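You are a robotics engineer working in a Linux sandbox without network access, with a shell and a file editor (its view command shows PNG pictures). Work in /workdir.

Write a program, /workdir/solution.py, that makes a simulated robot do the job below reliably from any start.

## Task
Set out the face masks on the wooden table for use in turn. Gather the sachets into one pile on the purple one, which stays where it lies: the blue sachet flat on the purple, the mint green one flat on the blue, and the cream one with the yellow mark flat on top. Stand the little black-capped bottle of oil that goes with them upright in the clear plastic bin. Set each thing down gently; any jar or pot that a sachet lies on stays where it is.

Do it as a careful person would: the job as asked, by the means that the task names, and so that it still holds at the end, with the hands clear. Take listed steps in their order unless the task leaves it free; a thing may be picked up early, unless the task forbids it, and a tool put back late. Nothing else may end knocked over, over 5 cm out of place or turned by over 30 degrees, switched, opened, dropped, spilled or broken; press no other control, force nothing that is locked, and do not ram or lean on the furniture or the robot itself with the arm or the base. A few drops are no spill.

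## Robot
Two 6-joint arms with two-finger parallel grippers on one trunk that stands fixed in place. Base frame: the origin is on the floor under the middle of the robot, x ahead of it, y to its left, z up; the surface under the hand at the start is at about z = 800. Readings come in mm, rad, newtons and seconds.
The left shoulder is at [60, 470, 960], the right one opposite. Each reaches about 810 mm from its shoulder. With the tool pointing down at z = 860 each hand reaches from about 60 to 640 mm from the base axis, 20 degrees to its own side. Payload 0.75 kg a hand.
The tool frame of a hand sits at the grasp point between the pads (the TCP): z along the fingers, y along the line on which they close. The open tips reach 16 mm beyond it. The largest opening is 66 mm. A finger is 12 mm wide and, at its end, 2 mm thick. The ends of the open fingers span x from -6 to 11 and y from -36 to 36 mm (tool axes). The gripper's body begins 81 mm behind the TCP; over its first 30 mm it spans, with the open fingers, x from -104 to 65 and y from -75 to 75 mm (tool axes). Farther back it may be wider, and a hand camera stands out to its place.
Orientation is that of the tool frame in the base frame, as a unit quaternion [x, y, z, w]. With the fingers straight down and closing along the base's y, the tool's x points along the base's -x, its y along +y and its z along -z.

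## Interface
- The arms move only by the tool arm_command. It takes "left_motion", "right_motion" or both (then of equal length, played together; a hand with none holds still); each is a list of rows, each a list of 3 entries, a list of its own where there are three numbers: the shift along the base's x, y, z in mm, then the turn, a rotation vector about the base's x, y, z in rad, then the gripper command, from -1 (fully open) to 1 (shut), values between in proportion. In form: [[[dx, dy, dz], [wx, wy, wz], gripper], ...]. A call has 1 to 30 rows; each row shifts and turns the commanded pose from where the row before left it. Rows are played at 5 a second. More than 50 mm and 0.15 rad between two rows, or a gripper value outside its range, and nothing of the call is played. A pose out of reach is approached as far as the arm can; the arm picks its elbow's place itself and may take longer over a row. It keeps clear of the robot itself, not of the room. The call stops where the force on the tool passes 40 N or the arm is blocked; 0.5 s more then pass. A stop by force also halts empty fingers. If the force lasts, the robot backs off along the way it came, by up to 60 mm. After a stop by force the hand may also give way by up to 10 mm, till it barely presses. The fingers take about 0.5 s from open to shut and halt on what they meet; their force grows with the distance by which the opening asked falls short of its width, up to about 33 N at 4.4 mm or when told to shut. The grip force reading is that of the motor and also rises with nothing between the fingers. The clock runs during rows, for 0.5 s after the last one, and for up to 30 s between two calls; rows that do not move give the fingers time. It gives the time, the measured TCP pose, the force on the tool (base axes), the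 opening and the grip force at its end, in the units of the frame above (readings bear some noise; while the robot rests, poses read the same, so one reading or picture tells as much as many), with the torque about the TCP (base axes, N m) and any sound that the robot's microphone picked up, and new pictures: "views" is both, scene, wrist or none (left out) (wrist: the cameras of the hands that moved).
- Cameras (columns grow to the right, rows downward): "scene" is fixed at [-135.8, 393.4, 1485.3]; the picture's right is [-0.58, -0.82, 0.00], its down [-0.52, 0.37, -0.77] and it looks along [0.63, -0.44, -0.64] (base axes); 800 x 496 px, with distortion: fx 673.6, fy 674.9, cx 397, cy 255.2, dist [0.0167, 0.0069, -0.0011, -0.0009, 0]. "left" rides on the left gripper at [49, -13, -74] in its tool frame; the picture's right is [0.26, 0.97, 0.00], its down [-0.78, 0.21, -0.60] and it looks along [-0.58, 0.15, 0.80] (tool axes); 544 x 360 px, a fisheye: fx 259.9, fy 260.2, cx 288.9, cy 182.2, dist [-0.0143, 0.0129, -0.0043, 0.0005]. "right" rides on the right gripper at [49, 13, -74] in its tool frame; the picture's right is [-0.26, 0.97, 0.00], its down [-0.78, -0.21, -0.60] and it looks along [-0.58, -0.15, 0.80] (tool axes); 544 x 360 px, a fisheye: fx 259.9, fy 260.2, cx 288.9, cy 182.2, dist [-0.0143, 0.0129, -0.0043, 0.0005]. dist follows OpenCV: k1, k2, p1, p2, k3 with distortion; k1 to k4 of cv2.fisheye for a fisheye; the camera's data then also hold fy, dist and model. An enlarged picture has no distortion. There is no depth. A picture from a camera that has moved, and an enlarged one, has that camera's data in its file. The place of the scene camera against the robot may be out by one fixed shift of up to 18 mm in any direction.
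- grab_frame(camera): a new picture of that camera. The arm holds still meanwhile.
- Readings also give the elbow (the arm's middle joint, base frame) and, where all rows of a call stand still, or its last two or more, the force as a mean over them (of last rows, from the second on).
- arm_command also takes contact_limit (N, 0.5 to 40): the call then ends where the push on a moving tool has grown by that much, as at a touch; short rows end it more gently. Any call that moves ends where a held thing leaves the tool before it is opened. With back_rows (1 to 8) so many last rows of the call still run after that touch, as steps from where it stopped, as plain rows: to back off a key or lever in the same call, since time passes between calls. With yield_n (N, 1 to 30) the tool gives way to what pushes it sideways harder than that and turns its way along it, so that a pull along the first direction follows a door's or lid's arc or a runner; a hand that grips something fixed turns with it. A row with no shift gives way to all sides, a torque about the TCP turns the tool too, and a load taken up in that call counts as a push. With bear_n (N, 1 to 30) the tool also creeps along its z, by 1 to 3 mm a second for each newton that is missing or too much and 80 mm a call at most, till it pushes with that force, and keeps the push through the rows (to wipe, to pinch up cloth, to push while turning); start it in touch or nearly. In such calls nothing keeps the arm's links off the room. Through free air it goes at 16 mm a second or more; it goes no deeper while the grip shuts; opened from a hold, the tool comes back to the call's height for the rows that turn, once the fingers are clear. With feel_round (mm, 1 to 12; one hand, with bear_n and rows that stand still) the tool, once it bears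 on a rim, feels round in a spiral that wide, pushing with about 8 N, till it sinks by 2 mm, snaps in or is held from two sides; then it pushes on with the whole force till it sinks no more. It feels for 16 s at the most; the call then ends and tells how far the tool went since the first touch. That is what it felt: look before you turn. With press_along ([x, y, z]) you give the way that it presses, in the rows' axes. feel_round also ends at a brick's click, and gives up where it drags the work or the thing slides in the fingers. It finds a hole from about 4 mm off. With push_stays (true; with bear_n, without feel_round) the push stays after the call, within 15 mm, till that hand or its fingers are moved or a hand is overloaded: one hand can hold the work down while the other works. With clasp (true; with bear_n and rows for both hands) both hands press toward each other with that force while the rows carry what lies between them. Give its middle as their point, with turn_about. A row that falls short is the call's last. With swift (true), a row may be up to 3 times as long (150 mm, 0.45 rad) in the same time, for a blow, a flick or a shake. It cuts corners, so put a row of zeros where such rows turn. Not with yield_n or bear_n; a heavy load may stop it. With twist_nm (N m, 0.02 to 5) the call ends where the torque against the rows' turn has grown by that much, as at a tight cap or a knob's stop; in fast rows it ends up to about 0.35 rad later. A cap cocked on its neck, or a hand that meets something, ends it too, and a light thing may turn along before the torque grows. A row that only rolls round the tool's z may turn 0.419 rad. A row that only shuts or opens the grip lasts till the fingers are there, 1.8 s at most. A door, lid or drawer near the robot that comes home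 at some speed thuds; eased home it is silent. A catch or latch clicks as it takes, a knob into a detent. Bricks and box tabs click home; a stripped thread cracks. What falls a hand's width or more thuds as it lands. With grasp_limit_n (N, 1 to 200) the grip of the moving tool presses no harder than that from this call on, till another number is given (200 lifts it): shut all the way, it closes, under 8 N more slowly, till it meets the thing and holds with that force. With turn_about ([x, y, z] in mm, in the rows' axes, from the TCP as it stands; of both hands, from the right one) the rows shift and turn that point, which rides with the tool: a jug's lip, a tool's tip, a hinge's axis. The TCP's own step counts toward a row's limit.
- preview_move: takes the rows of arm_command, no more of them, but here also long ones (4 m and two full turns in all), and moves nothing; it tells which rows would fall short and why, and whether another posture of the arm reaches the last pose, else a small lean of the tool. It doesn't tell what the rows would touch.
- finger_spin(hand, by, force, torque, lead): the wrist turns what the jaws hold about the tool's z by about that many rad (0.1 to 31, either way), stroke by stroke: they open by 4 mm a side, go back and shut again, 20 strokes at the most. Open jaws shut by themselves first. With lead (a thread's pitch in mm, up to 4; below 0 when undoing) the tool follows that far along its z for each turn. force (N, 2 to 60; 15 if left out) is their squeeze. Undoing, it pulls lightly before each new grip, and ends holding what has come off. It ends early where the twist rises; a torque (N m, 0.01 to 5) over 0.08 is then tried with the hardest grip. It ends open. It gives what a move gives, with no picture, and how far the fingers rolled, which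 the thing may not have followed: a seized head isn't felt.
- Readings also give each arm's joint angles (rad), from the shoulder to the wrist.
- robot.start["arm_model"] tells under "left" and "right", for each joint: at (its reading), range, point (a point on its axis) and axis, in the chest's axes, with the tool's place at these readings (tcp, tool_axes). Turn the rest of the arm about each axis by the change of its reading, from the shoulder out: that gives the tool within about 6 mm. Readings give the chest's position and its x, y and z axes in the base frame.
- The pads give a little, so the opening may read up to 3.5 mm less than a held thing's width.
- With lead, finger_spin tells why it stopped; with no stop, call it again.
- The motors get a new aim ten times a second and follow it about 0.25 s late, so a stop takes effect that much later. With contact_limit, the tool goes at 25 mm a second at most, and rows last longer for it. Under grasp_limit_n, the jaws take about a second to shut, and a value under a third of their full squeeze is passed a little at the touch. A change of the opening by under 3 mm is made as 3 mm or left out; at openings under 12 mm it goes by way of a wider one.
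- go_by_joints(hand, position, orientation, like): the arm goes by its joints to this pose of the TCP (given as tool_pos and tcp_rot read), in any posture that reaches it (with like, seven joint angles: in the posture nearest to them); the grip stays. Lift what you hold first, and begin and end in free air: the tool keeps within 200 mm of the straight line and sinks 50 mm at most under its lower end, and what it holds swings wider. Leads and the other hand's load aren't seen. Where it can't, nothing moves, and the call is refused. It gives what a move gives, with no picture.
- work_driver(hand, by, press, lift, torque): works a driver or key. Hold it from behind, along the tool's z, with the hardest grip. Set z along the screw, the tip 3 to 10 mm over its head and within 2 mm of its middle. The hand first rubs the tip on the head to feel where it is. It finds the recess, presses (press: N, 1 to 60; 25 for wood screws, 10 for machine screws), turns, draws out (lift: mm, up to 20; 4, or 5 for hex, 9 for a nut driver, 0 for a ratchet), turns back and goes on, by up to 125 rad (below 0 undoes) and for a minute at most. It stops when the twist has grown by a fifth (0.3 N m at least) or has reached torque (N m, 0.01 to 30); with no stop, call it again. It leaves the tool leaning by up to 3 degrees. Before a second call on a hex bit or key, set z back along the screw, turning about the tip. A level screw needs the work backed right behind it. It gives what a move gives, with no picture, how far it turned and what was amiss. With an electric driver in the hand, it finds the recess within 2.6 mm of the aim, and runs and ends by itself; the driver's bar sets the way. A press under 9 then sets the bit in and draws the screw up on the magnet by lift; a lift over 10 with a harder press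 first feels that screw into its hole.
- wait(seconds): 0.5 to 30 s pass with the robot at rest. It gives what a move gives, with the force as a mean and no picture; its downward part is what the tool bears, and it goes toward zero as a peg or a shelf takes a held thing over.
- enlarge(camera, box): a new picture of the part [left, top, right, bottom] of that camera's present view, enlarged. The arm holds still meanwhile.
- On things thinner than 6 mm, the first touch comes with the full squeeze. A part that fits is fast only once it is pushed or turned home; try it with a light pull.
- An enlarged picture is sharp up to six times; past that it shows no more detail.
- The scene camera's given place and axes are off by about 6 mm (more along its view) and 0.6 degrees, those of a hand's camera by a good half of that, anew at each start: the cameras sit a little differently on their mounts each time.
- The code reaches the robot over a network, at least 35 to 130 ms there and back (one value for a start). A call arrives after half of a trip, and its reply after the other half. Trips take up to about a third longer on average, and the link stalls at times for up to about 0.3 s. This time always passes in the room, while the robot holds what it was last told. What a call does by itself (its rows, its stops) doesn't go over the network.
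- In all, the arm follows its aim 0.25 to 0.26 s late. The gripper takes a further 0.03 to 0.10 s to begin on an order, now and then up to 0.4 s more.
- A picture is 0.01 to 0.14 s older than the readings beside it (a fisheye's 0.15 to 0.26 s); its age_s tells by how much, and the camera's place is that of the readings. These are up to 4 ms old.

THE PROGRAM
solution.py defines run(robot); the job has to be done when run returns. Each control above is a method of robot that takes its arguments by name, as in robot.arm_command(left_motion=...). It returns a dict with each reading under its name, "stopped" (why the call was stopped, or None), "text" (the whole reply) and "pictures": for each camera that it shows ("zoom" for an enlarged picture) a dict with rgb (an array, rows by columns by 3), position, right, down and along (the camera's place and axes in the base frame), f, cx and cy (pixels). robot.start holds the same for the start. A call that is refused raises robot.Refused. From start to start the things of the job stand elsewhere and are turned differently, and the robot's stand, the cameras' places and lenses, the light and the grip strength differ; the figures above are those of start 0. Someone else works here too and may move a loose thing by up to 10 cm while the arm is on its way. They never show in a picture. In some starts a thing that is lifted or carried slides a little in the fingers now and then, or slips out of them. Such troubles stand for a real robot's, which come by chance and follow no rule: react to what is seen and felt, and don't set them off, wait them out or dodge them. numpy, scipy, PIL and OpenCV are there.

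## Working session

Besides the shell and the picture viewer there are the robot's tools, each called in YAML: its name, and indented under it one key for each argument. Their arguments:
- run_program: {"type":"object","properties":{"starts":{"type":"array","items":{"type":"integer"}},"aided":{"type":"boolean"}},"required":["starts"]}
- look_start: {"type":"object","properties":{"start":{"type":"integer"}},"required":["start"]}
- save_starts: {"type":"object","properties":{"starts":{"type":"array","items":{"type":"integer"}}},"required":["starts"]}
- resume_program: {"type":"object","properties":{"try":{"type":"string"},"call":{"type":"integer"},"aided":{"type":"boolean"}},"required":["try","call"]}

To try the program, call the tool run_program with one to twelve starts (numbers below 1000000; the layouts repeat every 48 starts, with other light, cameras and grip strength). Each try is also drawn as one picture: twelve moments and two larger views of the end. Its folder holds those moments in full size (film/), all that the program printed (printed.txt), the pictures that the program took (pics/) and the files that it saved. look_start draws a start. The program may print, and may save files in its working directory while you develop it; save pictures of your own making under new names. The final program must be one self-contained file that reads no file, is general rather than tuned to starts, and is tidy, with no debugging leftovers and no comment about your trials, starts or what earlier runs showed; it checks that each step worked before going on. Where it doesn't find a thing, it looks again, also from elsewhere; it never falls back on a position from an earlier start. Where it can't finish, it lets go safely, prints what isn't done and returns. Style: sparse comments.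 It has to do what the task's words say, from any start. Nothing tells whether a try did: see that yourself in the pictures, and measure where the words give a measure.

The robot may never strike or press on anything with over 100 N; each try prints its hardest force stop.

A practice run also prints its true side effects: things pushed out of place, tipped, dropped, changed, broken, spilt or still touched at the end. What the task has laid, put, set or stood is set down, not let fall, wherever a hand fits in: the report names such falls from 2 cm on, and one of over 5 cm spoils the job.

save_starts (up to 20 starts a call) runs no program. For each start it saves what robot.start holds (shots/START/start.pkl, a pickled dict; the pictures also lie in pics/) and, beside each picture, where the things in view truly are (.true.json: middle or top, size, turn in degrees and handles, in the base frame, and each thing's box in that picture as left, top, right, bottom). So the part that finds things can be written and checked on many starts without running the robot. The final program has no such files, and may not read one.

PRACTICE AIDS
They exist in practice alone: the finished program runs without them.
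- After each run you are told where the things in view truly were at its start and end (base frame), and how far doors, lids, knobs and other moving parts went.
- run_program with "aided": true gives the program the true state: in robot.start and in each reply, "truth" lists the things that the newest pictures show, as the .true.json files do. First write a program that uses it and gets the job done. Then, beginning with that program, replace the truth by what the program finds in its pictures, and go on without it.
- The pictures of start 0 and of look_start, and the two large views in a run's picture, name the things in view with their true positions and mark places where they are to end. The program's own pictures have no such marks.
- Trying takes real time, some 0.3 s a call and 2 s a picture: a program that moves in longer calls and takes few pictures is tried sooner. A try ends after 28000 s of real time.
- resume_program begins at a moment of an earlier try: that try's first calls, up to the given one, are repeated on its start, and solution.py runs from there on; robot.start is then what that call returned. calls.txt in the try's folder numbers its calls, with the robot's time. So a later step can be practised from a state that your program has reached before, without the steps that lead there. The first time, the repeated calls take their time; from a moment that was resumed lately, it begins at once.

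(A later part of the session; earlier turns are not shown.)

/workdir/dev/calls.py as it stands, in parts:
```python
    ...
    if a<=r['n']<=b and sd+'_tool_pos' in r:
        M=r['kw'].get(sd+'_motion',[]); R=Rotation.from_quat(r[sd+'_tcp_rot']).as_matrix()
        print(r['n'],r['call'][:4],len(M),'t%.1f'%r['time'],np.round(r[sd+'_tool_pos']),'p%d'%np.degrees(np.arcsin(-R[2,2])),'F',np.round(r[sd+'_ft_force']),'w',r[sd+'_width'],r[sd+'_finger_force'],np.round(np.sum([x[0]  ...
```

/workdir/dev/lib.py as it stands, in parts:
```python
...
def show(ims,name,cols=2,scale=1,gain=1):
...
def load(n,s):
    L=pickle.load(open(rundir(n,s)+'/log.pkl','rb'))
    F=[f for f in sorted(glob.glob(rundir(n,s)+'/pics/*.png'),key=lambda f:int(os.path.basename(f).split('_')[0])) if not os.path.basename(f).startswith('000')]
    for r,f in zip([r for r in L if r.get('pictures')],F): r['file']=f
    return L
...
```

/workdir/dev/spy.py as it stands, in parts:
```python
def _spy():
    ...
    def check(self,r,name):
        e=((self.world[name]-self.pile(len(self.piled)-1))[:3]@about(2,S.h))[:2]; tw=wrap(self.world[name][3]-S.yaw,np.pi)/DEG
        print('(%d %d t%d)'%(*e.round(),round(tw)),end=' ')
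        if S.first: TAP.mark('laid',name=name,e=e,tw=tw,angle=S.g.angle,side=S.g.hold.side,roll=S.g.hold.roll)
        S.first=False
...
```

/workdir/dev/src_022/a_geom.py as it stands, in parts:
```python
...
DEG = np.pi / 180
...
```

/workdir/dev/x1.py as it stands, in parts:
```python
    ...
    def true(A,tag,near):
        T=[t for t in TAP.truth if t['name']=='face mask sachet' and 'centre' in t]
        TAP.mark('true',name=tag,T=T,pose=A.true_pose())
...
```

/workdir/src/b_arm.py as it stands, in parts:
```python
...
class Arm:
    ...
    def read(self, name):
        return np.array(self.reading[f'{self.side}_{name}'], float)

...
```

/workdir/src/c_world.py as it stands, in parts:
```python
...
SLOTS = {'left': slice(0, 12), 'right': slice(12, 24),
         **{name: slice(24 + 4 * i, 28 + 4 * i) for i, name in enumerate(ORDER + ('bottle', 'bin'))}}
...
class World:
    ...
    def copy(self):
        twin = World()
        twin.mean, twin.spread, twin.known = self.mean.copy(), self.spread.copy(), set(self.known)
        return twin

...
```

run_program:
  starts: [96,102,113,117,132,124,136,122,130,143,127,123]

```text
start 96: the simulator could not run this start; take another

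start 102: the program did not end by itself; ended at 264 s after 147 calls; force stops 1, the hardest at 40 N; side effects: mask cucumber was dropped, not set down; face mask sachet was let fall 11 cm into its place; picture: runs/024_start102/film.png
truly, at the start (base frame, mm): oil dropper bottle middle [400.0, 124.0, 840.0], turned -90.0 degrees; clear organiser bin top [517.0, -167.0, 803.0], turned 3.0 degrees; face mask sachet middle [370.0, -16.0, 897.0], turned -90.0 degrees; face mask sachet middle [535.0, 188.0, 802.0], turned 83.0 degrees; face mask sachet middle [580.0, 334.0, 855.0], turned -90.0 degrees; face mask sachet middle [380.0, 264.0, 855.0], turned -90.0 degrees; cotton bud pot middle [370.0, -16.0, 847.0], turned -90.0 degrees; lid middle [400.0, 124.0, 874.0], turned -90.0 degrees; clay mask jar middle [380.0, 264.0, 825.0], turned -90.0 degrees; clear organiser bin middle [517.0, -167.0, 837.0], turned 3.0 degrees; face cream jar middle [580.0, 334.0, 825.0], turned -90.0 degrees
truly, at the end (base frame, mm): oil dropper bottle middle [400.0, 124.0, 840.0], turned -90.0 degrees; clear organiser bin top [517.0, -167.0, 803.0], turned 3.0 degrees; face mask sachet middle [512.0, 211.0, 806.0]; face mask sachet middle [535.0, 188.0, 802.0], turned 83.0 degrees; face mask sachet middle [506.0, 148.0, 809.0]; face mask sachet middle [369.0, 269.0, 855.0], turned -97.0 degrees; lid middle [400.0, 124.0, 874.0], turned -90.0 degrees; cotton bud pot middle [392.0, -6.0, 847.0], turned -89.0 degrees; clay mask jar middle [380.0, 264.0, 825.0], turned -90.0 degrees; clear organiser bin middle [517.0, -167.0, 837.0], turned 3.0 degrees; lid middle [580.0, 331.0, 848.0], turned -90.0 degrees; face cream jar middle [580.0, 331.0, 825.0],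 turned -90.0 degrees
truly, parts that move: dial turns from 0 (shut) to 355 (open) degrees: 0 at the start, 0 to 0 on the way, 0 at the end
Setback: the right arm stopped: stopped in row 3 (right hand): the force on the tool passed its limit at 40 N (the readings are from after the stop); the commanded pose is now the measured one
@2 views 5
bl ld f14 p20 >+3 p57/57 s0 (-22 24 t1) 
mi lu f90 p20 >-87 p57/75 s0 Setback: the left arm stopped: stopped in row 1 (left hand): the held thing left the tool; the commanded pose is now the measured one
@73 >-87 p57/75 s0 Setback: the left arm cannot take up a planned pose
@75 >-87 p57/75 s0 Setback: the left arm cannot take up a planned pose
@75 >-87 p57/75 s0 Setback: the left arm cannot take up a planned pose
@75 
bottle r p50 Setback: the bottle is not where it was
@101 
bottle r p50 Setback: the bottle is not where it was
@126 
bottle r p50

start 113: the program ran to its end; ended at 345 s after 180 calls; force stops 0; side effects: none; picture: runs/024_start113/film.png
truly, at the start (base frame, mm): oil dropper bottle middle [350.0, -28.0, 840.0], turned -90.0 degrees; clear organiser bin top [480.0, -218.0, 803.0], turned 0.0 degrees; face mask sachet middle [320.0, -168.0, 897.0], turned -90.0 degrees; face mask sachet middle [536.0, 50.0, 802.0], turned 170.0 degrees; face mask sachet middle [530.0, 182.0, 855.0], turned -90.0 degrees; face mask sachet middle [330.0, 112.0, 855.0], turned -90.0 degrees; cotton bud pot middle [320.0, -168.0, 847.0], turned -90.0 degrees; clay mask jar middle [330.0, 112.0, 825.0], turned -90.0 degrees; lid middle [350.0, -28.0, 874.0], turned -90.0 degrees; clear organiser bin middle [480.0, -218.0, 837.0], turned 0.0 degrees; face cream jar middle [530.0, 182.0, 825.0],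 turned -90.0 degrees
truly, at the end (base frame, mm): oil dropper bottle middle [490.0, -216.0, 843.0], turned -130.0 degrees; clear organiser bin top [480.0, -218.0, 803.0], turned 0.0 degrees; face mask sachet middle [519.0, 93.0, 805.0]; face mask sachet middle [538.0, 40.0, 803.0]; face mask sachet middle [526.0, 56.0, 809.0]; face mask sachet middle [523.0, 42.0, 813.0]; lid middle [490.0, -216.0, 877.0], turned -130.0 degrees
views 6
bl ru f90 p20 >+41 p47/48 s20 <bl?50>(5 40 t44) 
mi lu f90 p20 >-9 p57/57 s0 (-3 -20 t-14) [r72](-3 -11 t-11) 
cr lu f90 p20 >-16 p57/57 s0 (-7 -9 t-4) 
bottle r p85 w30.8 w30.8 dz0 Done: the sachets are piled and the bottle stands in the bin.

start 117: the program ran to its end; ended at 343 s after 168 calls; force stops 0; side effects: none; picture: runs/024_start117/film.png
truly, at the start (base frame, mm): oil dropper bottle middle [400.0, 69.0, 840.0], turned -90.0 degrees; clear organiser bin top [527.0, -109.0, 803.0], turned 2.0 degrees; face mask sachet middle [370.0, -71.0, 897.0], turned -90.0 degrees; face mask sachet middle [536.0, 114.0, 802.0], turned 62.0 degrees; face mask sachet middle [580.0, 279.0, 855.0], turned -90.0 degrees; face mask sachet middle [380.0, 209.0, 855.0], turned -90.0 degrees; cotton bud pot middle [370.0, -71.0, 847.0], turned -90.0 degrees; lid middle [380.0, 209.0, 848.0], turned -90.0 degrees; clay mask jar middle [380.0, 209.0, 825.0], turned -90.0 degrees; lid middle [400.0, 69.0, 874.0], turned -90.0 degrees; clear organiser bin middle [527.0, -109.0, 837.0], turned 2.0 degrees; lid middle [580.0, 279.0, 848.0], turned -90.0 degrees; face cream jar middle [580.0, 279.0, 825.0], turned -90.0 degrees
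truly, at the end (base frame, mm): oil dropper bottle middle [527.0, -109.0, 843.0], turned -139.0 degrees; clear organiser bin top [524.0, -110.0, 803.0], turned 3.0 degrees; face mask sachet middle [539.0, 101.0, 807.0]; face mask sachet middle [536.0, 114.0, 802.0], turned 62.0 degrees; face mask sachet middle [529.0, 103.0, 811.0]; face mask sachet middle [529.0, 99.0, 815.0]; lid middle [380.0, 209.0, 848.0], turned -90.0 degrees
views 5
bl lu f102 p20 >-88 p57/57 s0 (11 -1 t8) 
mi lu f114 p20 >-78 p38/40 s0 (-1 -23 t-17) [l85](2 -10 t-17) 
cr lu f90 p20 >-88 p57/57 s0 (9 -4 t-1) 
bottle r p72 w30.9 w30.9 dz2 Done: the sachets are piled and the bottle stands in the bin.

start 132: the program ran to its end; ended at 553 s after 244 calls; force stops 0; side effects: none; picture: runs/024_start132/film.png
truly, at the start (base frame, mm): oil dropper bottle middle [350.0, 169.0, 840.0], turned -90.0 degrees; clear organiser bin top [465.0, -15.0, 803.0], turned 2.0 degrees; face mask sachet middle [320.0, 29.0, 897.0], turned -90.0 degrees; face mask sachet middle [575.0, 256.0, 802.0], turned 72.0 degrees; face mask sachet middle [530.0, 379.0, 855.0], turned -90.0 degrees; face mask sachet middle [330.0, 309.0, 855.0], turned -90.0 degrees; cotton bud pot middle [320.0, 29.0, 847.0], turned -90.0 degrees; lid middle [350.0, 169.0, 874.0], turned -90.0 degrees; clear organiser bin middle [465.0, -15.0, 837.0], turned 2.0 degrees; clay mask jar middle [330.0, 309.0, 825.0], turned -90.0 degrees; face cream jar middle [530.0, 379.0, 825.0], turned -90.0 degrees
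truly, at the end (base frame, mm): oil dropper bottle middle [469.0, 9.0, 843.0], turned -124.0 degrees; clear organiser bin top [465.0, -15.0, 803.0], turned 2.0 degrees; face mask sachet middle [659.0, 250.0, 806.0]; face mask sachet middle [684.0, 245.0, 803.0]; face mask sachet middle [652.0, 247.0, 810.0]; face mask sachet middle [689.0, 256.0, 814.0]; lid middle [330.0, 306.0, 848.0], turned -90.0 degrees; clay mask jar middle [330.0, 306.0, 825.0], turned -90.0 degrees; lid middle [530.0, 379.0, 848.0], turned -90.0 degrees; face cream jar middle [530.0, 379.0, 825.0], turned -90.0 degrees
views 8
bl ld f14 p20 >+12 p57/57 s0 (-26 17 t10) [l85](-25 15 t15) [l85](-24 12 t17) [l72](-24 12 t17) [l72](-24 12 t17) 
mi lu f114 p20 >-73 p38/40 s0 (-10 -27 t-17) [l72](-6 -19 t-13) [l72](-5 -19 t-9) 
cr lu f90 p20 >-79 p38/40 s0 (-6 22 t17) 
bottle l p72 w30.1 w30.1 dz0 Done: the sachets are piled and the bottle stands in the bin.

start 124: the simulator could not run this start; take another

start 136: the program ran to its end; ended at 290 s after 140 calls; force stops 0; side effects: none; picture: runs/024_start136/film.png
truly, at the start (base frame, mm): oil dropper bottle middle [350.0, -117.0, 840.0], turned -90.0 degrees; clear organiser bin top [469.0, -298.0, 803.0], turned 173.0 degrees; face mask sachet middle [320.0, -257.0, 897.0], turned -90.0 degrees; face mask sachet middle [617.0, -80.0, 802.0], turned -100.0 degrees; face mask sachet middle [530.0, 93.0, 855.0], turned -90.0 degrees; face mask sachet middle [330.0, 23.0, 855.0], turned -90.0 degrees; lid middle [350.0, -117.0, 874.0], turned -90.0 degrees; cotton bud pot middle [320.0, -257.0, 847.0], turned -90.0 degrees; clay mask jar middle [330.0, 23.0, 825.0], turned -90.0 degrees; clear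 organiser bin middle [469.0, -298.0, 837.0], turned 173.0 degrees; face cream jar middle [530.0, 93.0, 825.0], turned -90.0 degrees
truly, at the end (base frame, mm): oil dropper bottle middle [475.0, -297.0, 843.0], turned -132.0 degrees; clear organiser bin top [469.0, -298.0, 803.0], turned 173.0 degrees; face mask sachet middle [635.0, -65.0, 807.0]; face mask sachet middle [617.0, -80.0, 802.0], turned -100.0 degrees; face mask sachet middle [628.0, -84.0, 811.0]; face mask sachet middle [330.0, 23.0, 855.0], turned -90.0 degrees; lid middle [475.0, -297.0, 877.0], turned -132.0 degrees; cotton bud pot middle [320.0, -256.0, 847.0], turned -90.0 degrees; clear organiser bin middle [469.0, -298.0, 837.0], turned 173.0 degrees
views 8
bl ru f90 p20 >+80 p38/40 s0 (8 -14 t-15) 
mi ru f78 p20 >+80 p38/40 s20 (-13 -4 t-9) Setback: there is no way to take the sachet to the pile
@88 Setback: there is no way to take the sachet to the pile
@88 Setback: there is no way to take the sachet to the pile
@88 Setback: there is no way to take the sachet to the pile
@88 
bottle r p85 w30.3 w30.2 dz-1 Not done: the cream sachet is not on the pile

start 122: the program ran to its end; ended at 535 s after 229 calls; force stops 0; side effects: none; picture: runs/024_start122/film.png
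truly, at the start (base frame, mm): oil dropper bottle middle [400.0, 149.0, 840.0], turned -90.0 degrees; clear organiser bin top [530.0, -41.0, 803.0], turned 0.0 degrees; face mask sachet middle [370.0, 9.0, 897.0], turned -90.0 degrees; face mask sachet middle [593.0, 180.0, 802.0], turned -56.0 degrees; face mask sachet middle [580.0, 359.0, 855.0], turned -90.0 degrees; face mask sachet middle [380.0, 289.0, 855.0], turned -90.0 degrees; cotton bud pot middle [370.0, 9.0, 847.0], turned -90.0 degrees; lid middle [400.0, 149.0, 874.0], turned -90.0 degrees; clay mask jar middle [380.0, 289.0, 825.0], turned -90.0 degrees; clear organiser bin middle [530.0, -41.0, 837.0], turned 0.0 degrees; face cream jar middle [580.0, 359.0, 825.0], turned -90.0 degrees
truly, at the end (base frame, mm): oil dropper bottle middle [400.0, 149.0, 840.0], turned -90.0 degrees; clear organiser bin top [530.0, -41.0, 803.0], turned 0.0 degrees; face mask sachet middle [600.0, 168.0, 807.0]; face mask sachet middle [592.0, 181.0, 802.0], turned -55.0 degrees; face mask sachet middle [588.0, 164.0, 811.0]; face mask sachet middle [580.0, 169.0, 815.0]; lid middle [380.0, 289.0, 848.0], turned -90.0 degrees; clay mask jar middle [380.0, 289.0, 825.0], turned -90.0 degrees; lid middle [580.0, 359.0, 848.0], turned -90.0 degrees; dial middle [-50.0, -720.0, 868.0], turned to 0.0 degrees (shut 0.0, open 355.0)
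truly, parts that move: dial turns from 0 (shut) to 355 (open) degrees: 0 at the start, 0 to 0 on the way, 0 at the end
views 6
bl lu f102 p20 >-47 p57/57 s0 (12 -11 t-10) 
mi lu f90 p20 >-56 p47/48 s0 (5 -16 t-16) [l85](4 -11 t-18) 
cr lu f90 p20 >-56 p38/40 s0 (-4 -11 t-10) 
bottle l p50 Setback: the bottle is not where it was
@150 
bottle l p50 Setback: the bottle is not where it was
@175 
bottle l p50 Setback: the bottle is not where it was
@200 
bottle l p50 Setback: the bottle is not where it was
@225 Not done: the bottle does not stand in the bin

start 130: the program ran to its end; ended at 495 s after 231 calls; force stops 0; side effects: none; picture: runs/024_start130/film.png
truly, at the start (base frame, mm): oil dropper bottle middle [450.0, 121.0, 840.0], turned -90.0 degrees; clear organiser bin top [562.0, -64.0, 803.0], turned 0.0 degrees; face mask sachet middle [420.0, -19.0, 897.0], turned -90.0 degrees; face mask sachet middle [605.0, 156.0, 802.0], turned -53.0 degrees; face mask sachet middle [630.0, 331.0, 855.0], turned -90.0 degrees; face mask sachet middle [430.0, 261.0, 855.0], turned -90.0 degrees; cotton bud pot middle [420.0, -19.0, 847.0], turned -90.0 degrees; lid middle [450.0, 121.0, 874.0], turned -90.0 degrees; clay mask jar middle [430.0, 261.0, 825.0], turned -90.0 degrees; clear organiser bin middle [562.0, -64.0, 837.0], turned 0.0 degrees; face cream jar middle [630.0, 331.0, 825.0], turned -90.0 degrees
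truly, at the end (base frame, mm): oil dropper bottle middle [557.0, -67.0, 843.0], turned -91.0 degrees; clear organiser bin top [562.0, -64.0, 803.0], turned 0.0 degrees; face mask sachet middle [617.0, 152.0, 807.0]; face mask sachet middle [605.0, 156.0, 802.0], turned -53.0 degrees; face mask sachet middle [605.0, 141.0, 811.0]; face mask sachet middle [603.0, 134.0, 815.0]; lid middle [430.0, 259.0, 848.0], turned -90.0 degrees; dial middle [0.0, -720.0, 868.0], turned to 0.0 degrees (shut 0.0, open 355.0); clay mask jar middle [430.0, 259.0, 825.0], turned -90.0 degrees; kitchen timer middle [0.0, -720.0, 837.0], turned -170.0 degrees
truly, parts that move: dial turns from 0 (shut) to 355 (open) degrees: 0 at the start, 0 to 0 on the way, 0 at the end
views 5
bl lu f102 p20 >-33 p57/57 s0 (13 10 t13) [l50](11 4 t12) 
mi lu f102 p20 >-43 p57/57 s0 (4 -13 t-2) 
cr lu f90 p20 >-53 p47/48 s0 (8 -17 t-15) [l72](10 -10 t-17) 
bottle l p85 w30.2 w30.2 dz-2 
bottle r p60 w30.2 w30.2 dz-1 Done: the sachets are piled and the bottle stands in the bin.

start 143: the program ran to its end; ended at 424 s after 222 calls; force stops 0; side effects: none; picture: runs/024_start143/film.png
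truly, at the start (base frame, mm): oil dropper bottle middle [350.0, 182.0, 840.0], turned -90.0 degrees; clear organiser bin top [454.0, -113.0, 803.0], turned 76.0 degrees; face mask sachet middle [320.0, 42.0, 897.0], turned -90.0 degrees; face mask sachet middle [515.0, 195.0, 802.0], turned -64.0 degrees; face mask sachet middle [530.0, 392.0, 855.0], turned -90.0 degrees; face mask sachet middle [330.0, 322.0, 855.0], turned -90.0 degrees; cotton bud pot middle [320.0, 42.0, 847.0], turned -90.0 degrees; lid middle [350.0, 182.0, 874.0], turned -90.0 degrees; clear organiser bin middle [454.0, -113.0, 837.0], turned 76.0 degrees; clay mask jar middle [330.0, 322.0, 825.0], turned -90.0 degrees
truly, at the end (base frame, mm): oil dropper bottle middle [454.0, -112.0, 843.0], turned -33.0 degrees; clear organiser bin top [454.0, -113.0, 803.0], turned 76.0 degrees; face mask sachet middle [511.0, 200.0, 807.0]; face mask sachet middle [512.0, 194.0, 802.0], turned -65.0 degrees; face mask sachet middle [505.0, 199.0, 811.0]; face mask sachet middle [500.0, 191.0, 815.0]; lid middle [330.0, 321.0, 848.0], turned -90.0 degrees; clay mask jar middle [330.0, 321.0, 825.0], turned -90.0 degrees; lid middle [530.0, 390.0, 848.0], turned -90.0 degrees; face cream jar middle [530.0, 390.0, 825.0], turned -90.0 degrees
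views 8
bl ld f0 p20 >+27 p57/57 s0 (-6 6 t7) 
mi lu f90 p20 >-63 p57/75 s0 (-3 -17 t-10) [l85](-4 -8 t-2) 
cr lu f90 p20 >-63 p38/70 s0 (1 -12 t-15) 
bottle l p85 w30.2 w30.2 dz-4 
bottle r p85 w30.9 w30.9 dz-1 Done: the sachets are piled and the bottle stands in the bin.

start 127: the program ran to its end; ended at 571 s after 258 calls; force stops 0; side effects: none; picture: runs/024_start127/film.png
truly, at the start (base frame, mm): oil dropper bottle middle [300.0, -60.0, 840.0], turned -90.0 degrees; clear organiser bin top [436.0, -237.0, 803.0], turned -84.0 degrees; face mask sachet middle [270.0, -200.0, 897.0], turned -90.0 degrees; face mask sachet middle [570.0, -20.0, 802.0], turned -139.0 degrees; face mask sachet middle [480.0, 150.0, 855.0], turned -90.0 degrees; face mask sachet middle [280.0, 80.0, 855.0], turned -90.0 degrees; lid middle [300.0, -60.0, 874.0], turned -90.0 degrees; cotton bud pot middle [270.0, -200.0, 847.0], turned -90.0 degrees; clay mask jar middle [280.0, 80.0, 825.0], turned -90.0 degrees; clear organiser bin middle [436.0, -237.0, 837.0], turned -84.0 degrees; face cream jar middle [480.0, 150.0, 825.0], turned -90.0 degrees
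truly, at the end (base frame, mm): oil dropper bottle middle [436.0, -233.0, 843.0], turned -69.0 degrees; clear organiser bin top [436.0, -237.0, 803.0], turned -84.0 degrees; face mask sachet middle [630.0, -28.0, 806.0]; face mask sachet middle [571.0, -21.0, 802.0], turned -139.0 degrees; face mask sachet middle [574.0, -14.0, 809.0]; face mask sachet middle [569.0, -29.0, 813.0]; lid middle [436.0, -233.0, 877.0], turned -69.0 degrees; cotton bud pot middle [270.0, -199.0, 847.0], turned -90.0 degrees; clear organiser bin middle [436.0, -237.0, 837.0], turned -84.0 degrees
views 13
bl ru f90 p20 >+21 p47/48 s0 (0 -7 t3) 
mi ru f78 p20 >+31 p47/48 s0 <mi?110>(-23 55 t45) [l72](1 32 t50) [l72](-15 31 t52) [r72](-17 33 t57) [r72](-17 29 t67) 
cr lu f90 p20 >-29 p47/48 s20 (5 -13 t-10) 
bottle r p85 w30.8 w30.8 dz-1 Done: the sachets are piled and the bottle stands in the bin.

start 123: the program ran to its end; ended at 362 s after 169 calls; force stops 0; side effects: none; picture: runs/024_start123/film.png
truly, at the start (base frame, mm): oil dropper bottle middle [400.0, 53.0, 840.0], turned -90.0 degrees; clear organiser bin top [522.0, -181.0, 803.0], turned -162.0 degrees; face mask sachet middle [370.0, -87.0, 897.0], turned -90.0 degrees; face mask sachet middle [661.0, 93.0, 802.0], turned -156.0 degrees; face mask sachet middle [580.0, 263.0, 855.0], turned -90.0 degrees; face mask sachet middle [380.0, 193.0, 855.0], turned -90.0 degrees; clay mask jar middle [380.0, 193.0, 825.0], turned -90.0 degrees; cotton bud pot middle [370.0, -87.0, 847.0], turned -90.0 degrees; lid middle [400.0, 53.0, 874.0], turned -90.0 degrees; face cream jar middle [580.0, 263.0, 825.0], turned -90.0 degrees; clear organiser bin middle [522.0, -181.0, 837.0], turned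 -162.0 degrees
truly, at the end (base frame, mm): oil dropper bottle middle [523.0, -179.0, 843.0], turned -104.0 degrees; clear organiser bin top [522.0, -181.0, 803.0], turned -162.0 degrees; face mask sachet middle [680.0, 91.0, 807.0]; face mask sachet middle [661.0, 93.0, 802.0], turned -156.0 degrees; face mask sachet middle [679.0, 94.0, 811.0]; face mask sachet middle [669.0, 105.0, 815.0]; lid middle [380.0, 193.0, 848.0], turned -90.0 degrees
truly, parts that move: dial turns from 0 (shut) to 355 (open) degrees: 0 at the start, 0 to 0 on the way, 0 at the end
views 5
bl lu f102 p20 >-16 p47/48 s45 (14 4 t-3) 
mi lu f90 p20 >-16 p38/40 s0 (8 4 t-1) 
cr lu f90 p20 >-16 p38/40 s0 (-6 10 t8) 
bottle r p72 w30.4 w30.4 dz25 Setback: the right arm stopped: out of reach
@152 Done: the sachets are piled and the bottle stands in the bin.
```

View /workdir/runs/024_start132/film.png

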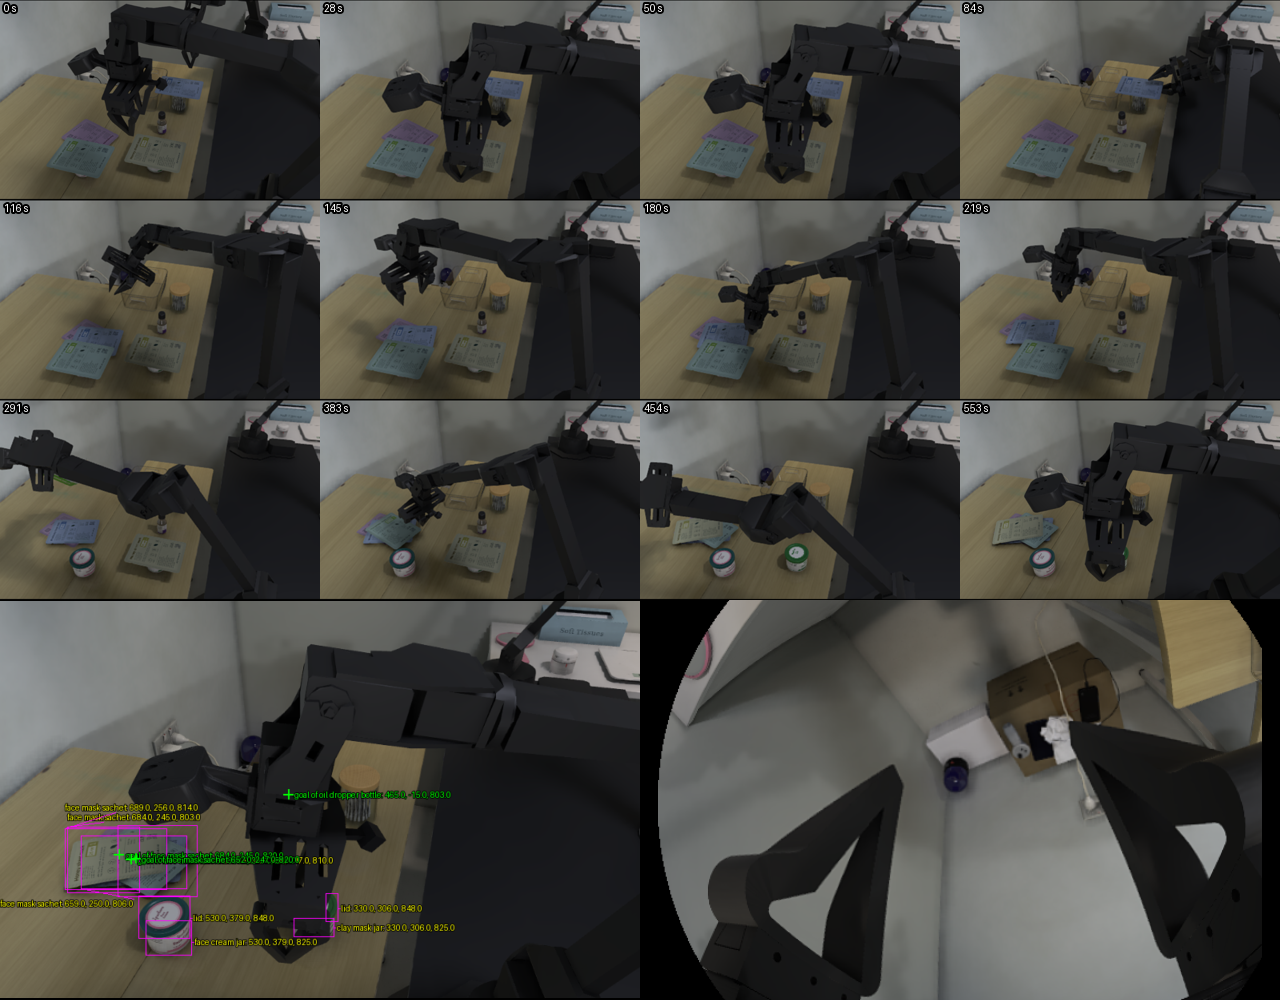

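```bash
cd /workdir; export OMP_NUM_THREADS=1 OPENBLAS_NUM_THREADS=1; cat > dev/track.py <<'E'
exec(open('/workdir/dev/lib.py').read())
n,s=int(sys.argv[1]),int(sys.argv[2]); names=sys.argv[3:]; last=None
for r in load(n,s):
    if r['call']=='mark' and r['tag']=='look':
        v=[(np.round(r['mean'][SLOTS[k]]*[1,1,1,1/DEG]) if k in r['known'] else None) for k in names]
        key=np.concatenate([x if x is not None else np.zeros(4) for x in v])
        if last is None or np.abs(key-last).max()>3: print(r['n'],r['side'][0],r['kw'].get('watch'),*v); last=key
E
python dev/track.py 24 132 purple blue; tail -3 runs/024_start102/calls.txt; cat runs/024_start102/printed.txt | tail -3; ls runs/024_start102
```

```text
6 l None [579. 261. 802. 162.] None
22 r None [580. 262. 802. 162.] [321.  31. 900.  -0.]
32 l blue [579. 257. 802. 162.] [322.  29. 898.   0.]
40 l blue [577. 258. 802. 162.] [337.  16. 897.  -2.]
48 l purple [576. 258. 802. 162.] None
61 l blue [575. 258. 802. 162.] [546. 270. 807. 368.]
74 l blue [595. 250. 802. 166.] [567. 260. 807. 373.]
86 l blue [618. 246. 803. 166.] [591. 253. 807. 375.]
97 l blue [639. 243. 802. 167.] [612. 250. 807. 375.]
110 l blue [662. 240. 802. 167.] [636. 247. 806. 375.]
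152 l mint [667. 243. 803. 169.] [642. 248. 807. 378.]
164 l mint [676. 245. 803. 171.] [652. 249. 807. 381.]
144 263.1 s arm_command
145 264.2 s wait
146 264.2 s grab_frame
bottle r p50 Setback: the bottle is not where it was
@126 
bottle r p50 calls.txt
film
film.png
pics
printed.txt
solution.py
```

```bash
cd /workdir; sed -n 1,4p runs/024_start102/calls.txt; sed -n 56,78p runs/024_start102/calls.txt; ls runs/024_start102/pics | tr '\n' ' '; ls runs/024_start102/film
```

```text
1 0.9 s go_by_joints
2 2.1 s arm_command
3 3.0 s go_by_joints
4 7.4 s arm_command
56 111.8 s arm_command
57 112.9 s wait
58 112.9 s grab_frame
59 115.0 s arm_command
60 116.1 s wait
61 116.1 s grab_frame
62 117.8 s arm_command
63 118.8 s arm_command
64 120.4 s arm_command
65 121.7 s arm_command
66 126.0 s arm_command
67 128.9 s arm_command
68 130.0 s wait
69 130.1 s grab_frame
70 131.9 s arm_command
71 132.9 s wait
72 133.0 s grab_frame
73 134.3 s arm_command
74 136.1 s arm_command
75 137.4 s go_by_joints
76 138.9 s arm_command
77 140.9 s arm_command
78 141.7 s arm_command
000_left.json 000_left.png 000_right.json 000_right.png 000_scene.json 000_scene.png 009_left.json 009_left.png 013_left.json 013_left.png 017_left.json 017_left.png 022_right.json 022_right.png 026_right.json 026_right.png 032_left.json 032_left.png 035_left.json 035_left.png 039_left.json 039_left.png 048_left.json 048_left.png 052_left.json 052_left.png 058_left.json 058_left.png 066_left.json 066_left.png 070_left.json 070_left.png 073_left.json 073_left.png 077_left.json 077_left.png 087_left.json 087_left.png 090_left.json 090_left.png 104_right.json 104_right.png 107_right.json 107_right.png 111_right.json 111_right.png 116_left.json 116_left.png 121_right.json 121_right.png 125_right.json 125_right.png 132_right.json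 132_right.png 135_right.json 135_right.png 139_right.json 139_right.png 143_left.json 143_left.png 149_right.json 149_right.png 154_right.json 154_right.png 161_right.json 161_right.png 164_right.json 164_right.png 167_right.json 167_right.png 172_left.json 172_left.png 177_right.json 177_right.png 00_0s.png
01_23s.png
02_49s.png
03_61s.png
04_79s.png
05_99s.png
06_122s.png
07_147s.png
08_177s.png
09_198s.png
10_233s.png
11_264s.png
```

View /workdir/runs/024_start102/film.png

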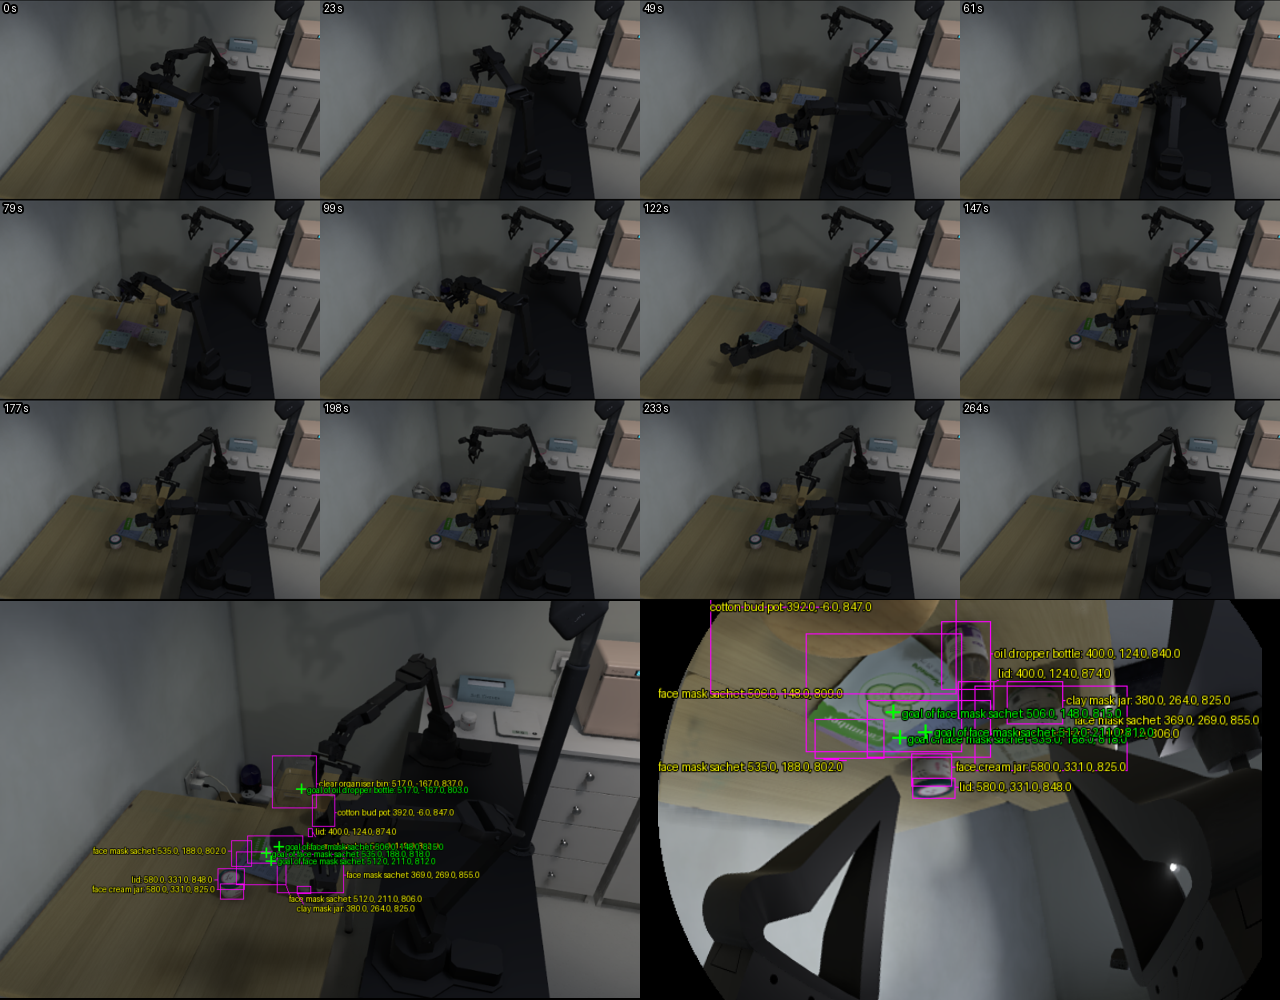

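```bash
cd /workdir; python - <<'E'
exec(open('/workdir/dev/lib.py').read())
ims=[]
for k in ('039_left','048_left','052_left','073_left','077_left','087_left','090_left','121_right','125_right'):
    im=cv2.imread(f'runs/024_start102/pics/{k}.png')[:,:,::-1].astype(float); im=np.clip(im*115/im[im.sum(2)>20].mean(),0,255).astype(np.uint8).copy(); cv2.putText(im,k,(5,20),0,.7,(255,255,0),2); ims.append(im)
show(ims,'a',cols=3,scale=.85)
E
```

```text
(no output)
```

View /workdir/view/a.png

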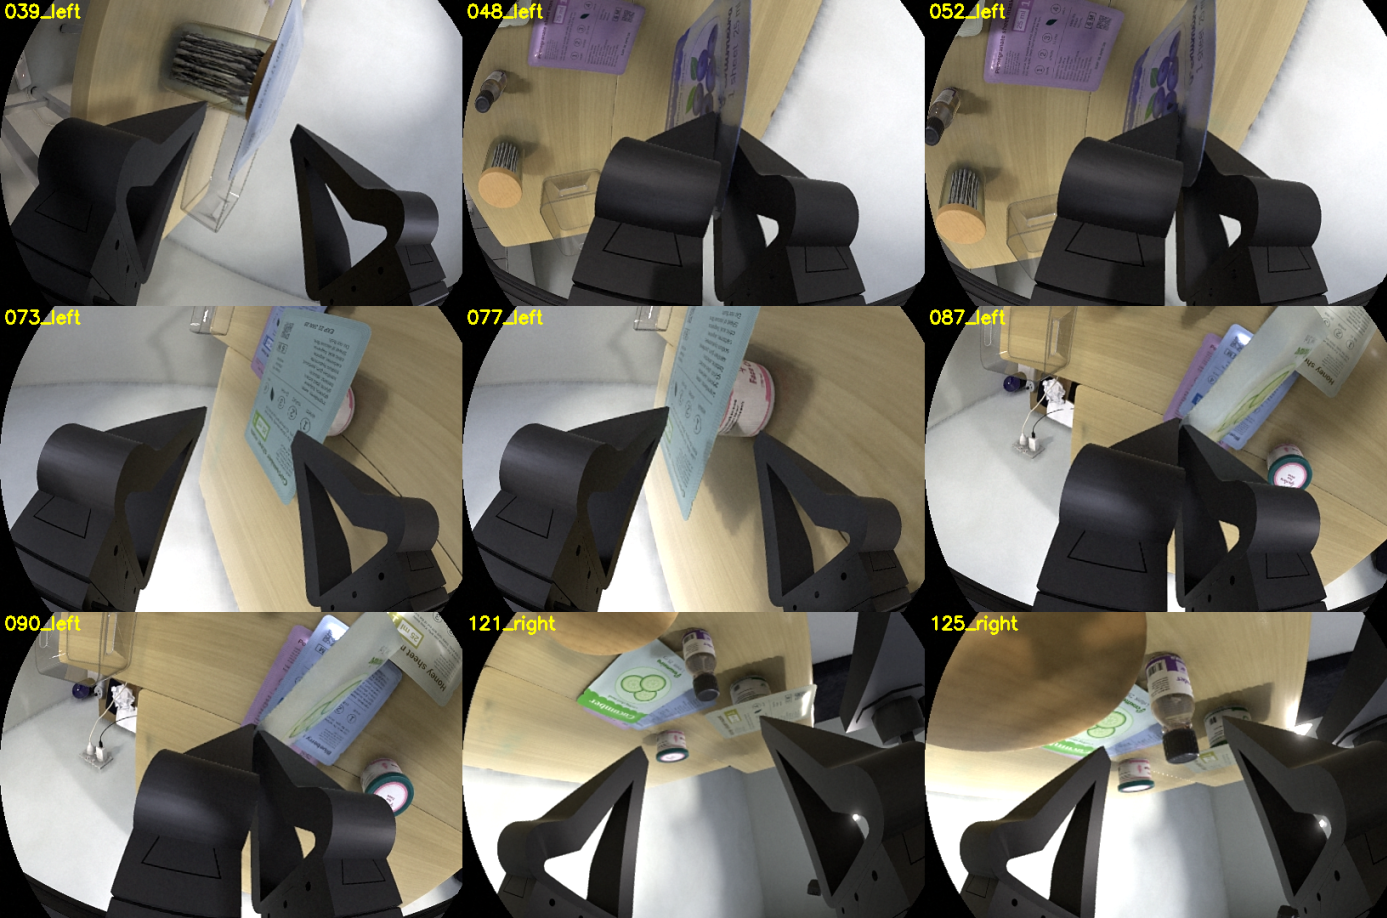

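```bash
cd /workdir; export OMP_NUM_THREADS=1 OPENBLAS_NUM_THREADS=1; cat > dev/hangs.py <<'E'
exec(open('/workdir/dev/lib.py').read())
ims=[]
for d in sorted(sum((glob.glob('/workdir/runs/%s*'%a) for a in sys.argv[1:]),[])):
    n,s=d.split('/')[-1].split('_start')
    if not os.path.exists(d+'/log.pkl'): continue
    L=load(n,s)
    for i,r in enumerate(L):
        if r['call']=='mark' and r['tag']=='pick':
            nxt=[j for j in range(i+1,len(L)) if L[j]['call']=='mark' and L[j]['tag'] in('pick','laid')]
            if not nxt or L[nxt[0]]['tag']!='laid': continue
            laid=L[nxt[0]]; sd=laid['side']
            P=[j for j in range(i,nxt[0]) if L[j]['call']=='grab_frame' and L[j-1].get(sd+'_width',9)<5]
            if len(P)<2: continue
            g=L[P[1]]; R=Rotation.from_quat(L[P[1]-1][sd+'_tcp_rot']).as_matrix()
            im=cv2.imread(g['file'])[:,:,::-1].astype(float); im=np.clip(im*105/im[im.sum(2)>20].mean(),0,255).astype(np.uint8)[:250,170:420].copy()
            cv2.putText(im,'%s %s f%d p%d w%.1f'%(s,r['name'][:2],round(laid['angle']/DEG)%180,np.degrees(np.arcsin(-R[2,2])),L[P[1]-1][sd+'_width']),(2,220),0,.6,(255,255,0),2)
            cv2.putText(im,'%d %d t%d'%(*laid['e'],laid['tw']),(2,243),0,.6,(255,255,0),2); ims.append(im)
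show(ims,'a',cols=8,scale=.75)
E
python dev/hangs.py 023 024
```

```text
(no output)
```

View /workdir/view/a.png

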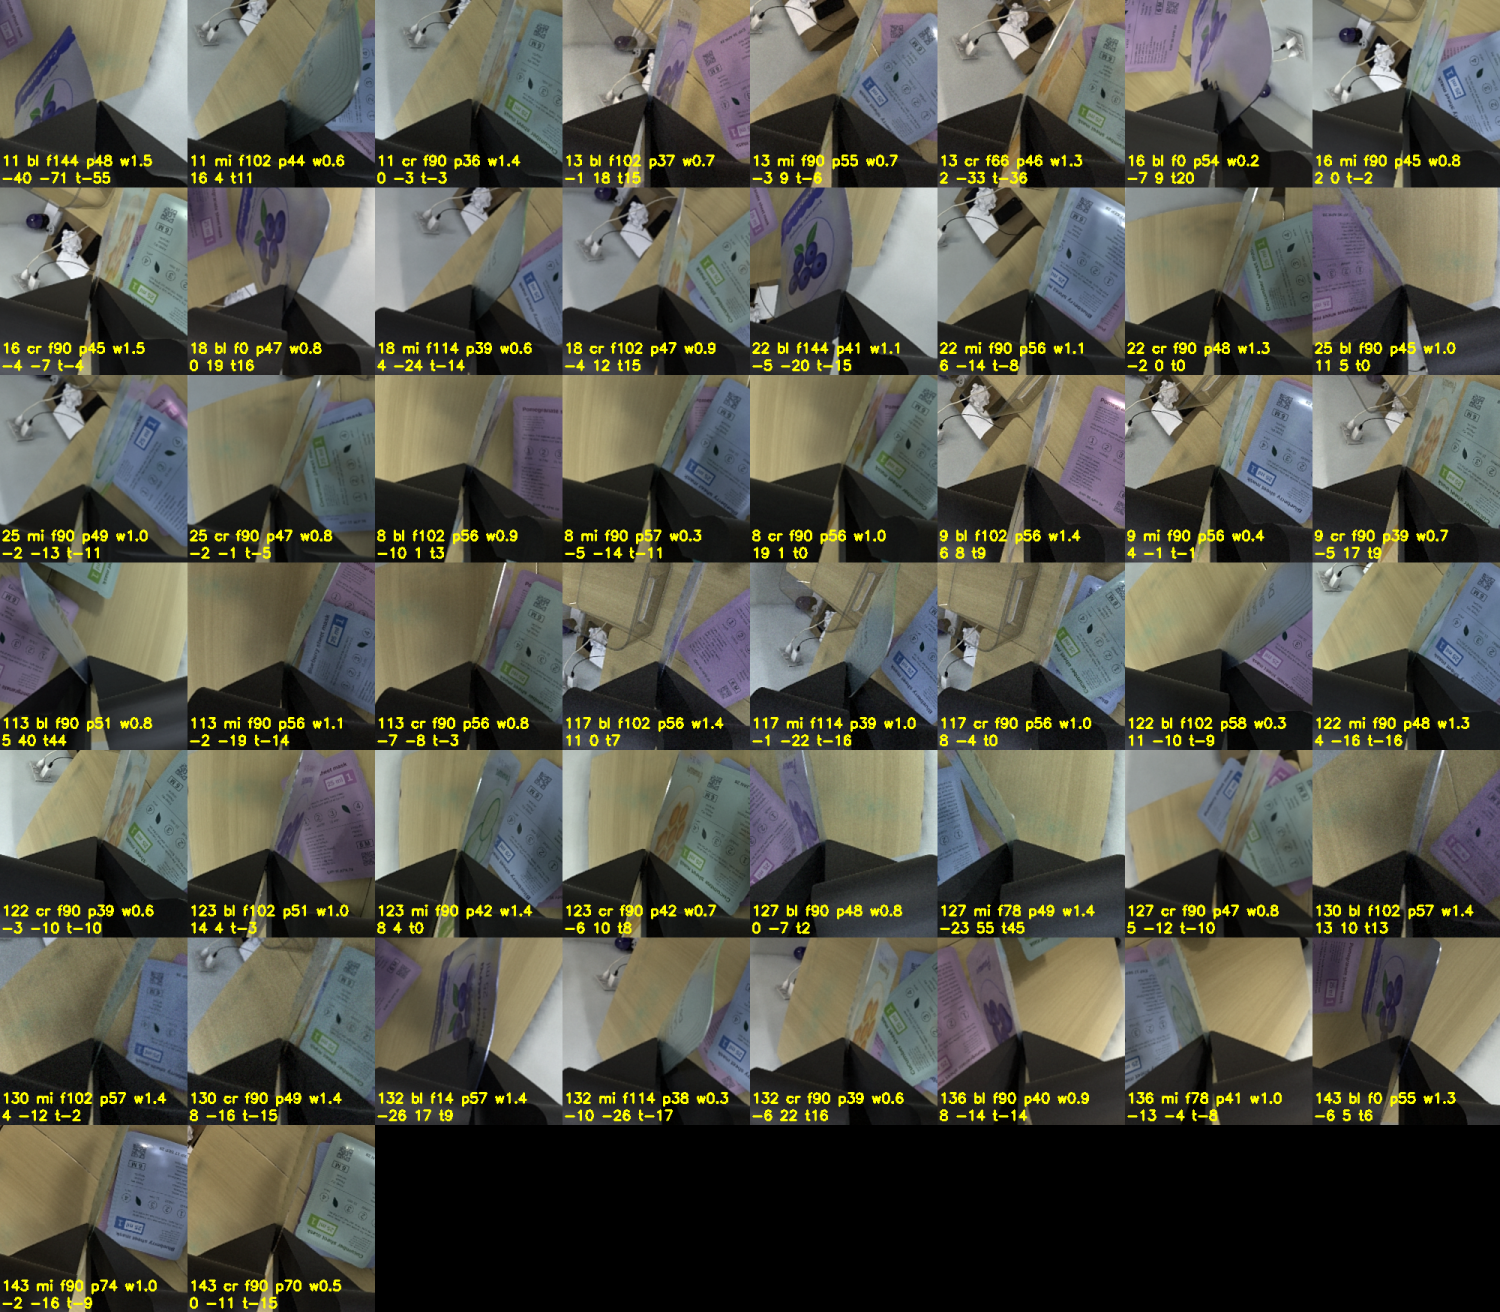

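```bash
cd /workdir; cat dev/spy_arc.py | head -40; cat dev/arc2.py | head -30; python -c "
import json
for t in json.load(open('/workdir/shots/9/pics/000_left.true.json'))['things']: print(t)" | head -5; cat runs/01[0-8]*/printed.txt | head -30
```

```text
def _spy2():
    go0=Arm.go
    def go(self,hold,way,step=12.,exact=False,**kw):
        if len(way)==8 and self.opening==0 and way[-1][2]<870:
            for i in range(7):
                go0(self,hold,way[i:i+2],step,exact and i==6); TAP.grab_frame(camera=self.side); p,R=self.true_pose()
                TAP.mark('arc',i=i,plan=way[i+1],tip=p+15*R[:,2],R=R,truth=TAP.truth)
        else: go0(self,hold,way,step,exact,**kw)
    Arm.go=go
_spy2()


def _spy3():
    go0=Arm.go
    def go(self,hold,way,step=12.,exact=False,**kw):
        if (len(way)==3 and way[0][5]==46 and way[-1][5]==14) or (len(way)==4 and way[0][5]==0 and way[0][2]<930):
            way=refine(way,25,.3); TAP.grab_frame(camera=self.side); p,R=self.true_pose(); TAP.mark('lift',plan=way[0],tip=p+15*R[:,2],R=R,truth=TAP.truth,w=self.read('width'))
            for i in range(len(way)-1):
                go0(self,hold,way[i:i+2],step); TAP.grab_frame(camera=self.side); p,R=self.true_pose()
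                TAP.mark('lift',plan=way[i+1],tip=p+15*R[:,2],R=R,truth=TAP.truth,w=self.read('width'))
        else: go0(self,hold,way,step,exact,**kw)
    Arm.go=go
_spy3()
exec(open('/workdir/dev/lib.py').read())
n=int(sys.argv[1])
for d in sorted(glob.glob('/workdir/runs/%03d_start*'%n)):
    s=int(d.split('start')[-1]); L=load(n,s)
    for r in L:
        if r['call']=='arm_command': last=r
        if r['call']!='mark': continue
        if r['tag']=='look': mean=r['mean']; side=r['side']
        if r['tag']=='pick': name=r['name']; ang=r['grasp'][0]; print('\n',s,r['name'],'f%d'%(round(ang/DEG)%180),end=': ')
        if r['tag'] in('arc','lift'):
            k='purple' if r['tag']=='arc' else name; P=truth(s)[k]; tip=r['tip']-(mean[SLOTS[k]]-P)[:3]; H=about(2,r['plan'][3])
            W=[t for t in r['truth'] if 'corners' in t and norm(np.array(t['centre'])-tip)<120]
            if not W: continue
            t=max(W,key=lambda t:t['top_z']); C=np.array(t['corners'],float); c=np.array(t['centre'])-tip
            lat=H[:,1]; u=c-lat*(c@lat); u/=norm(u); e=[C[1]-C[0]+C[2]-C[3],C[2]-C[1]+C[3]-C[0]]; e=max(e,key=norm)
            tw=wrap(np.arctan2(e@lat,e@u)+ang,np.pi)/DEG
            print(('|| ' if r.get('i')==0 else '')+'%d/%d'%(round(tw),round(norm(c)-spans(ang)[1])),end=' ')
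            if r.get('i')==6: print('w',last[side+'_width'],last[side+'_finger_force'],end='')
{'name': 'oil dropper bottle', 'centre': [400.0, 56.0, 840.0], 'size': [32.0, 32.0, 80.0], 'yaw': -90.0, 'tilt': 0, 'foot_top_z': [800.0, 880.0], 'box': [161, 82, 198, 105]}
{'name': 'clear organiser bin', 'top': [530.0, -134.0, 803.0], 'size': [122.0, 182.0], 'yaw': 0.0}
{'name': 'face mask sachet', 'centre': [370.0, -84.0, 897.0], 'size': [115.0, 158.0, 5.0], 'yaw': -90.0, 'tilt': 0, 'foot_top_z': [895.0, 900.0], 'box': [-3, -37, 134, 141]}
{'name': 'face mask sachet', 'centre': [527.0, 90.0, 802.0], 'size': [115.0, 158.0, 5.0], 'yaw': 118.0, 'tilt': 0, 'foot_top_z': [800.0, 805.0], 'box': [171, 123, 247, 218]}
{'name': 'face mask sachet', 'centre': [580.0, 266.0, 855.0], 'size': [115.0, 158.0, 5.0], 'yaw': -90.0, 'tilt': 0, 'foot_top_z': [853.0, 858.0], 'box': [253, 205, 350, 275]}
in tcp [481. 239. 870.] pitch 15 w 54.9 | c [530 235 855] tool: [[-13, 3, 50]]
raised tcp [477. 240. 878.] pitch 15 w 30.2 | c [532 235 856] tool: [[-15, 8, 57], [12, -9, 148], [-94, 1, 111], [-41, 25, -34], [65, 17, 4]]
deep tcp [486. 238. 878.] pitch 15 w 30.2 | c [539 234 855] tool: [[-14, 9, 56], [14, -4, 148], [-92, 5, 112], [-42, 24, -34], [65, 16, 2]]
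shut tcp [481. 236. 869.] pitch 15 w 1.1 | c [539 232 857] tool: [[-17, -3, 57], [8, -13, 149], [-97, -6, 110], [-40, 9, -36], [64, 3, 5]]
up tcp [480. 237. 919.] pitch 15 w 1.1 | c [529 235 885] tool: [[-14, 21, 54], [14, 55, 138], [-91, 57, 97], [-40, 5, -35], [65, 3, 6]]
up2 tcp [ 480.  237. 1040.] pitch 15 w 0.6 | c [ 530  224 1002] tool: [[-5, 24, 59], [-74, 65, 110], [-45, 3, -23], [65, 2, 2], [37, 62, 134]]
turned tcp [ 450.  331. 1032.] pitch 15 w 0.3 | c [488 331 977] tool: [[-11, 44, 49], [6, 102, 121], [-81, 108, 49], [-22, 6, -32], [66, -1, 40]]
later tcp [ 452.  330. 1034.] pitch 14 w 1.1 | c [489 329 978] tool: [[-11, 45, 48], [13, 109, 115], [-82, 106, 54], [-26, 3, -28], [68, 6, 34]]
REACH time: 49.2
left_tool_pos: [455.2, 328.7, 1027.4]
left_tcp_rot: [-0.495, 0.699, -0.405, 0.319]
left_ft_force: [-7.6, 0.5, -1.2]
left_torque: [0.04, -0.06, -0.01]
left_width: 1.1
left_finger_force: 31.6
left_joint angles: [0.382, -0.258, 0.0, 2.334, -1.761, 0.084, -2.958]
left_elbow: [41.9, 477.1, 126
REACH time: 50.0
left_tool_pos: [455.2, 328.2, 1027.8]
left_tcp_rot: [-0.506, 0.693, -0.409, 0.31]
left_ft_force: [-5.4, 2.2, -2.0]
left_torque: [0.16, -0.1, 0.21]
left_width: 1.1
left_finger_force: 32.1
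left_joint angles: [0.382, -0.26, 0.0, 2.327, -1.62, 0.079, -3.068]
left_elbow: [41.9, 477.1, 1264.9]

REACH time: 52.0
left_tool_pos: [451.0, 313.8, 1090.2]
left_tcp_rot: [-0.308, 0.61, -0.531, 0.501]
```

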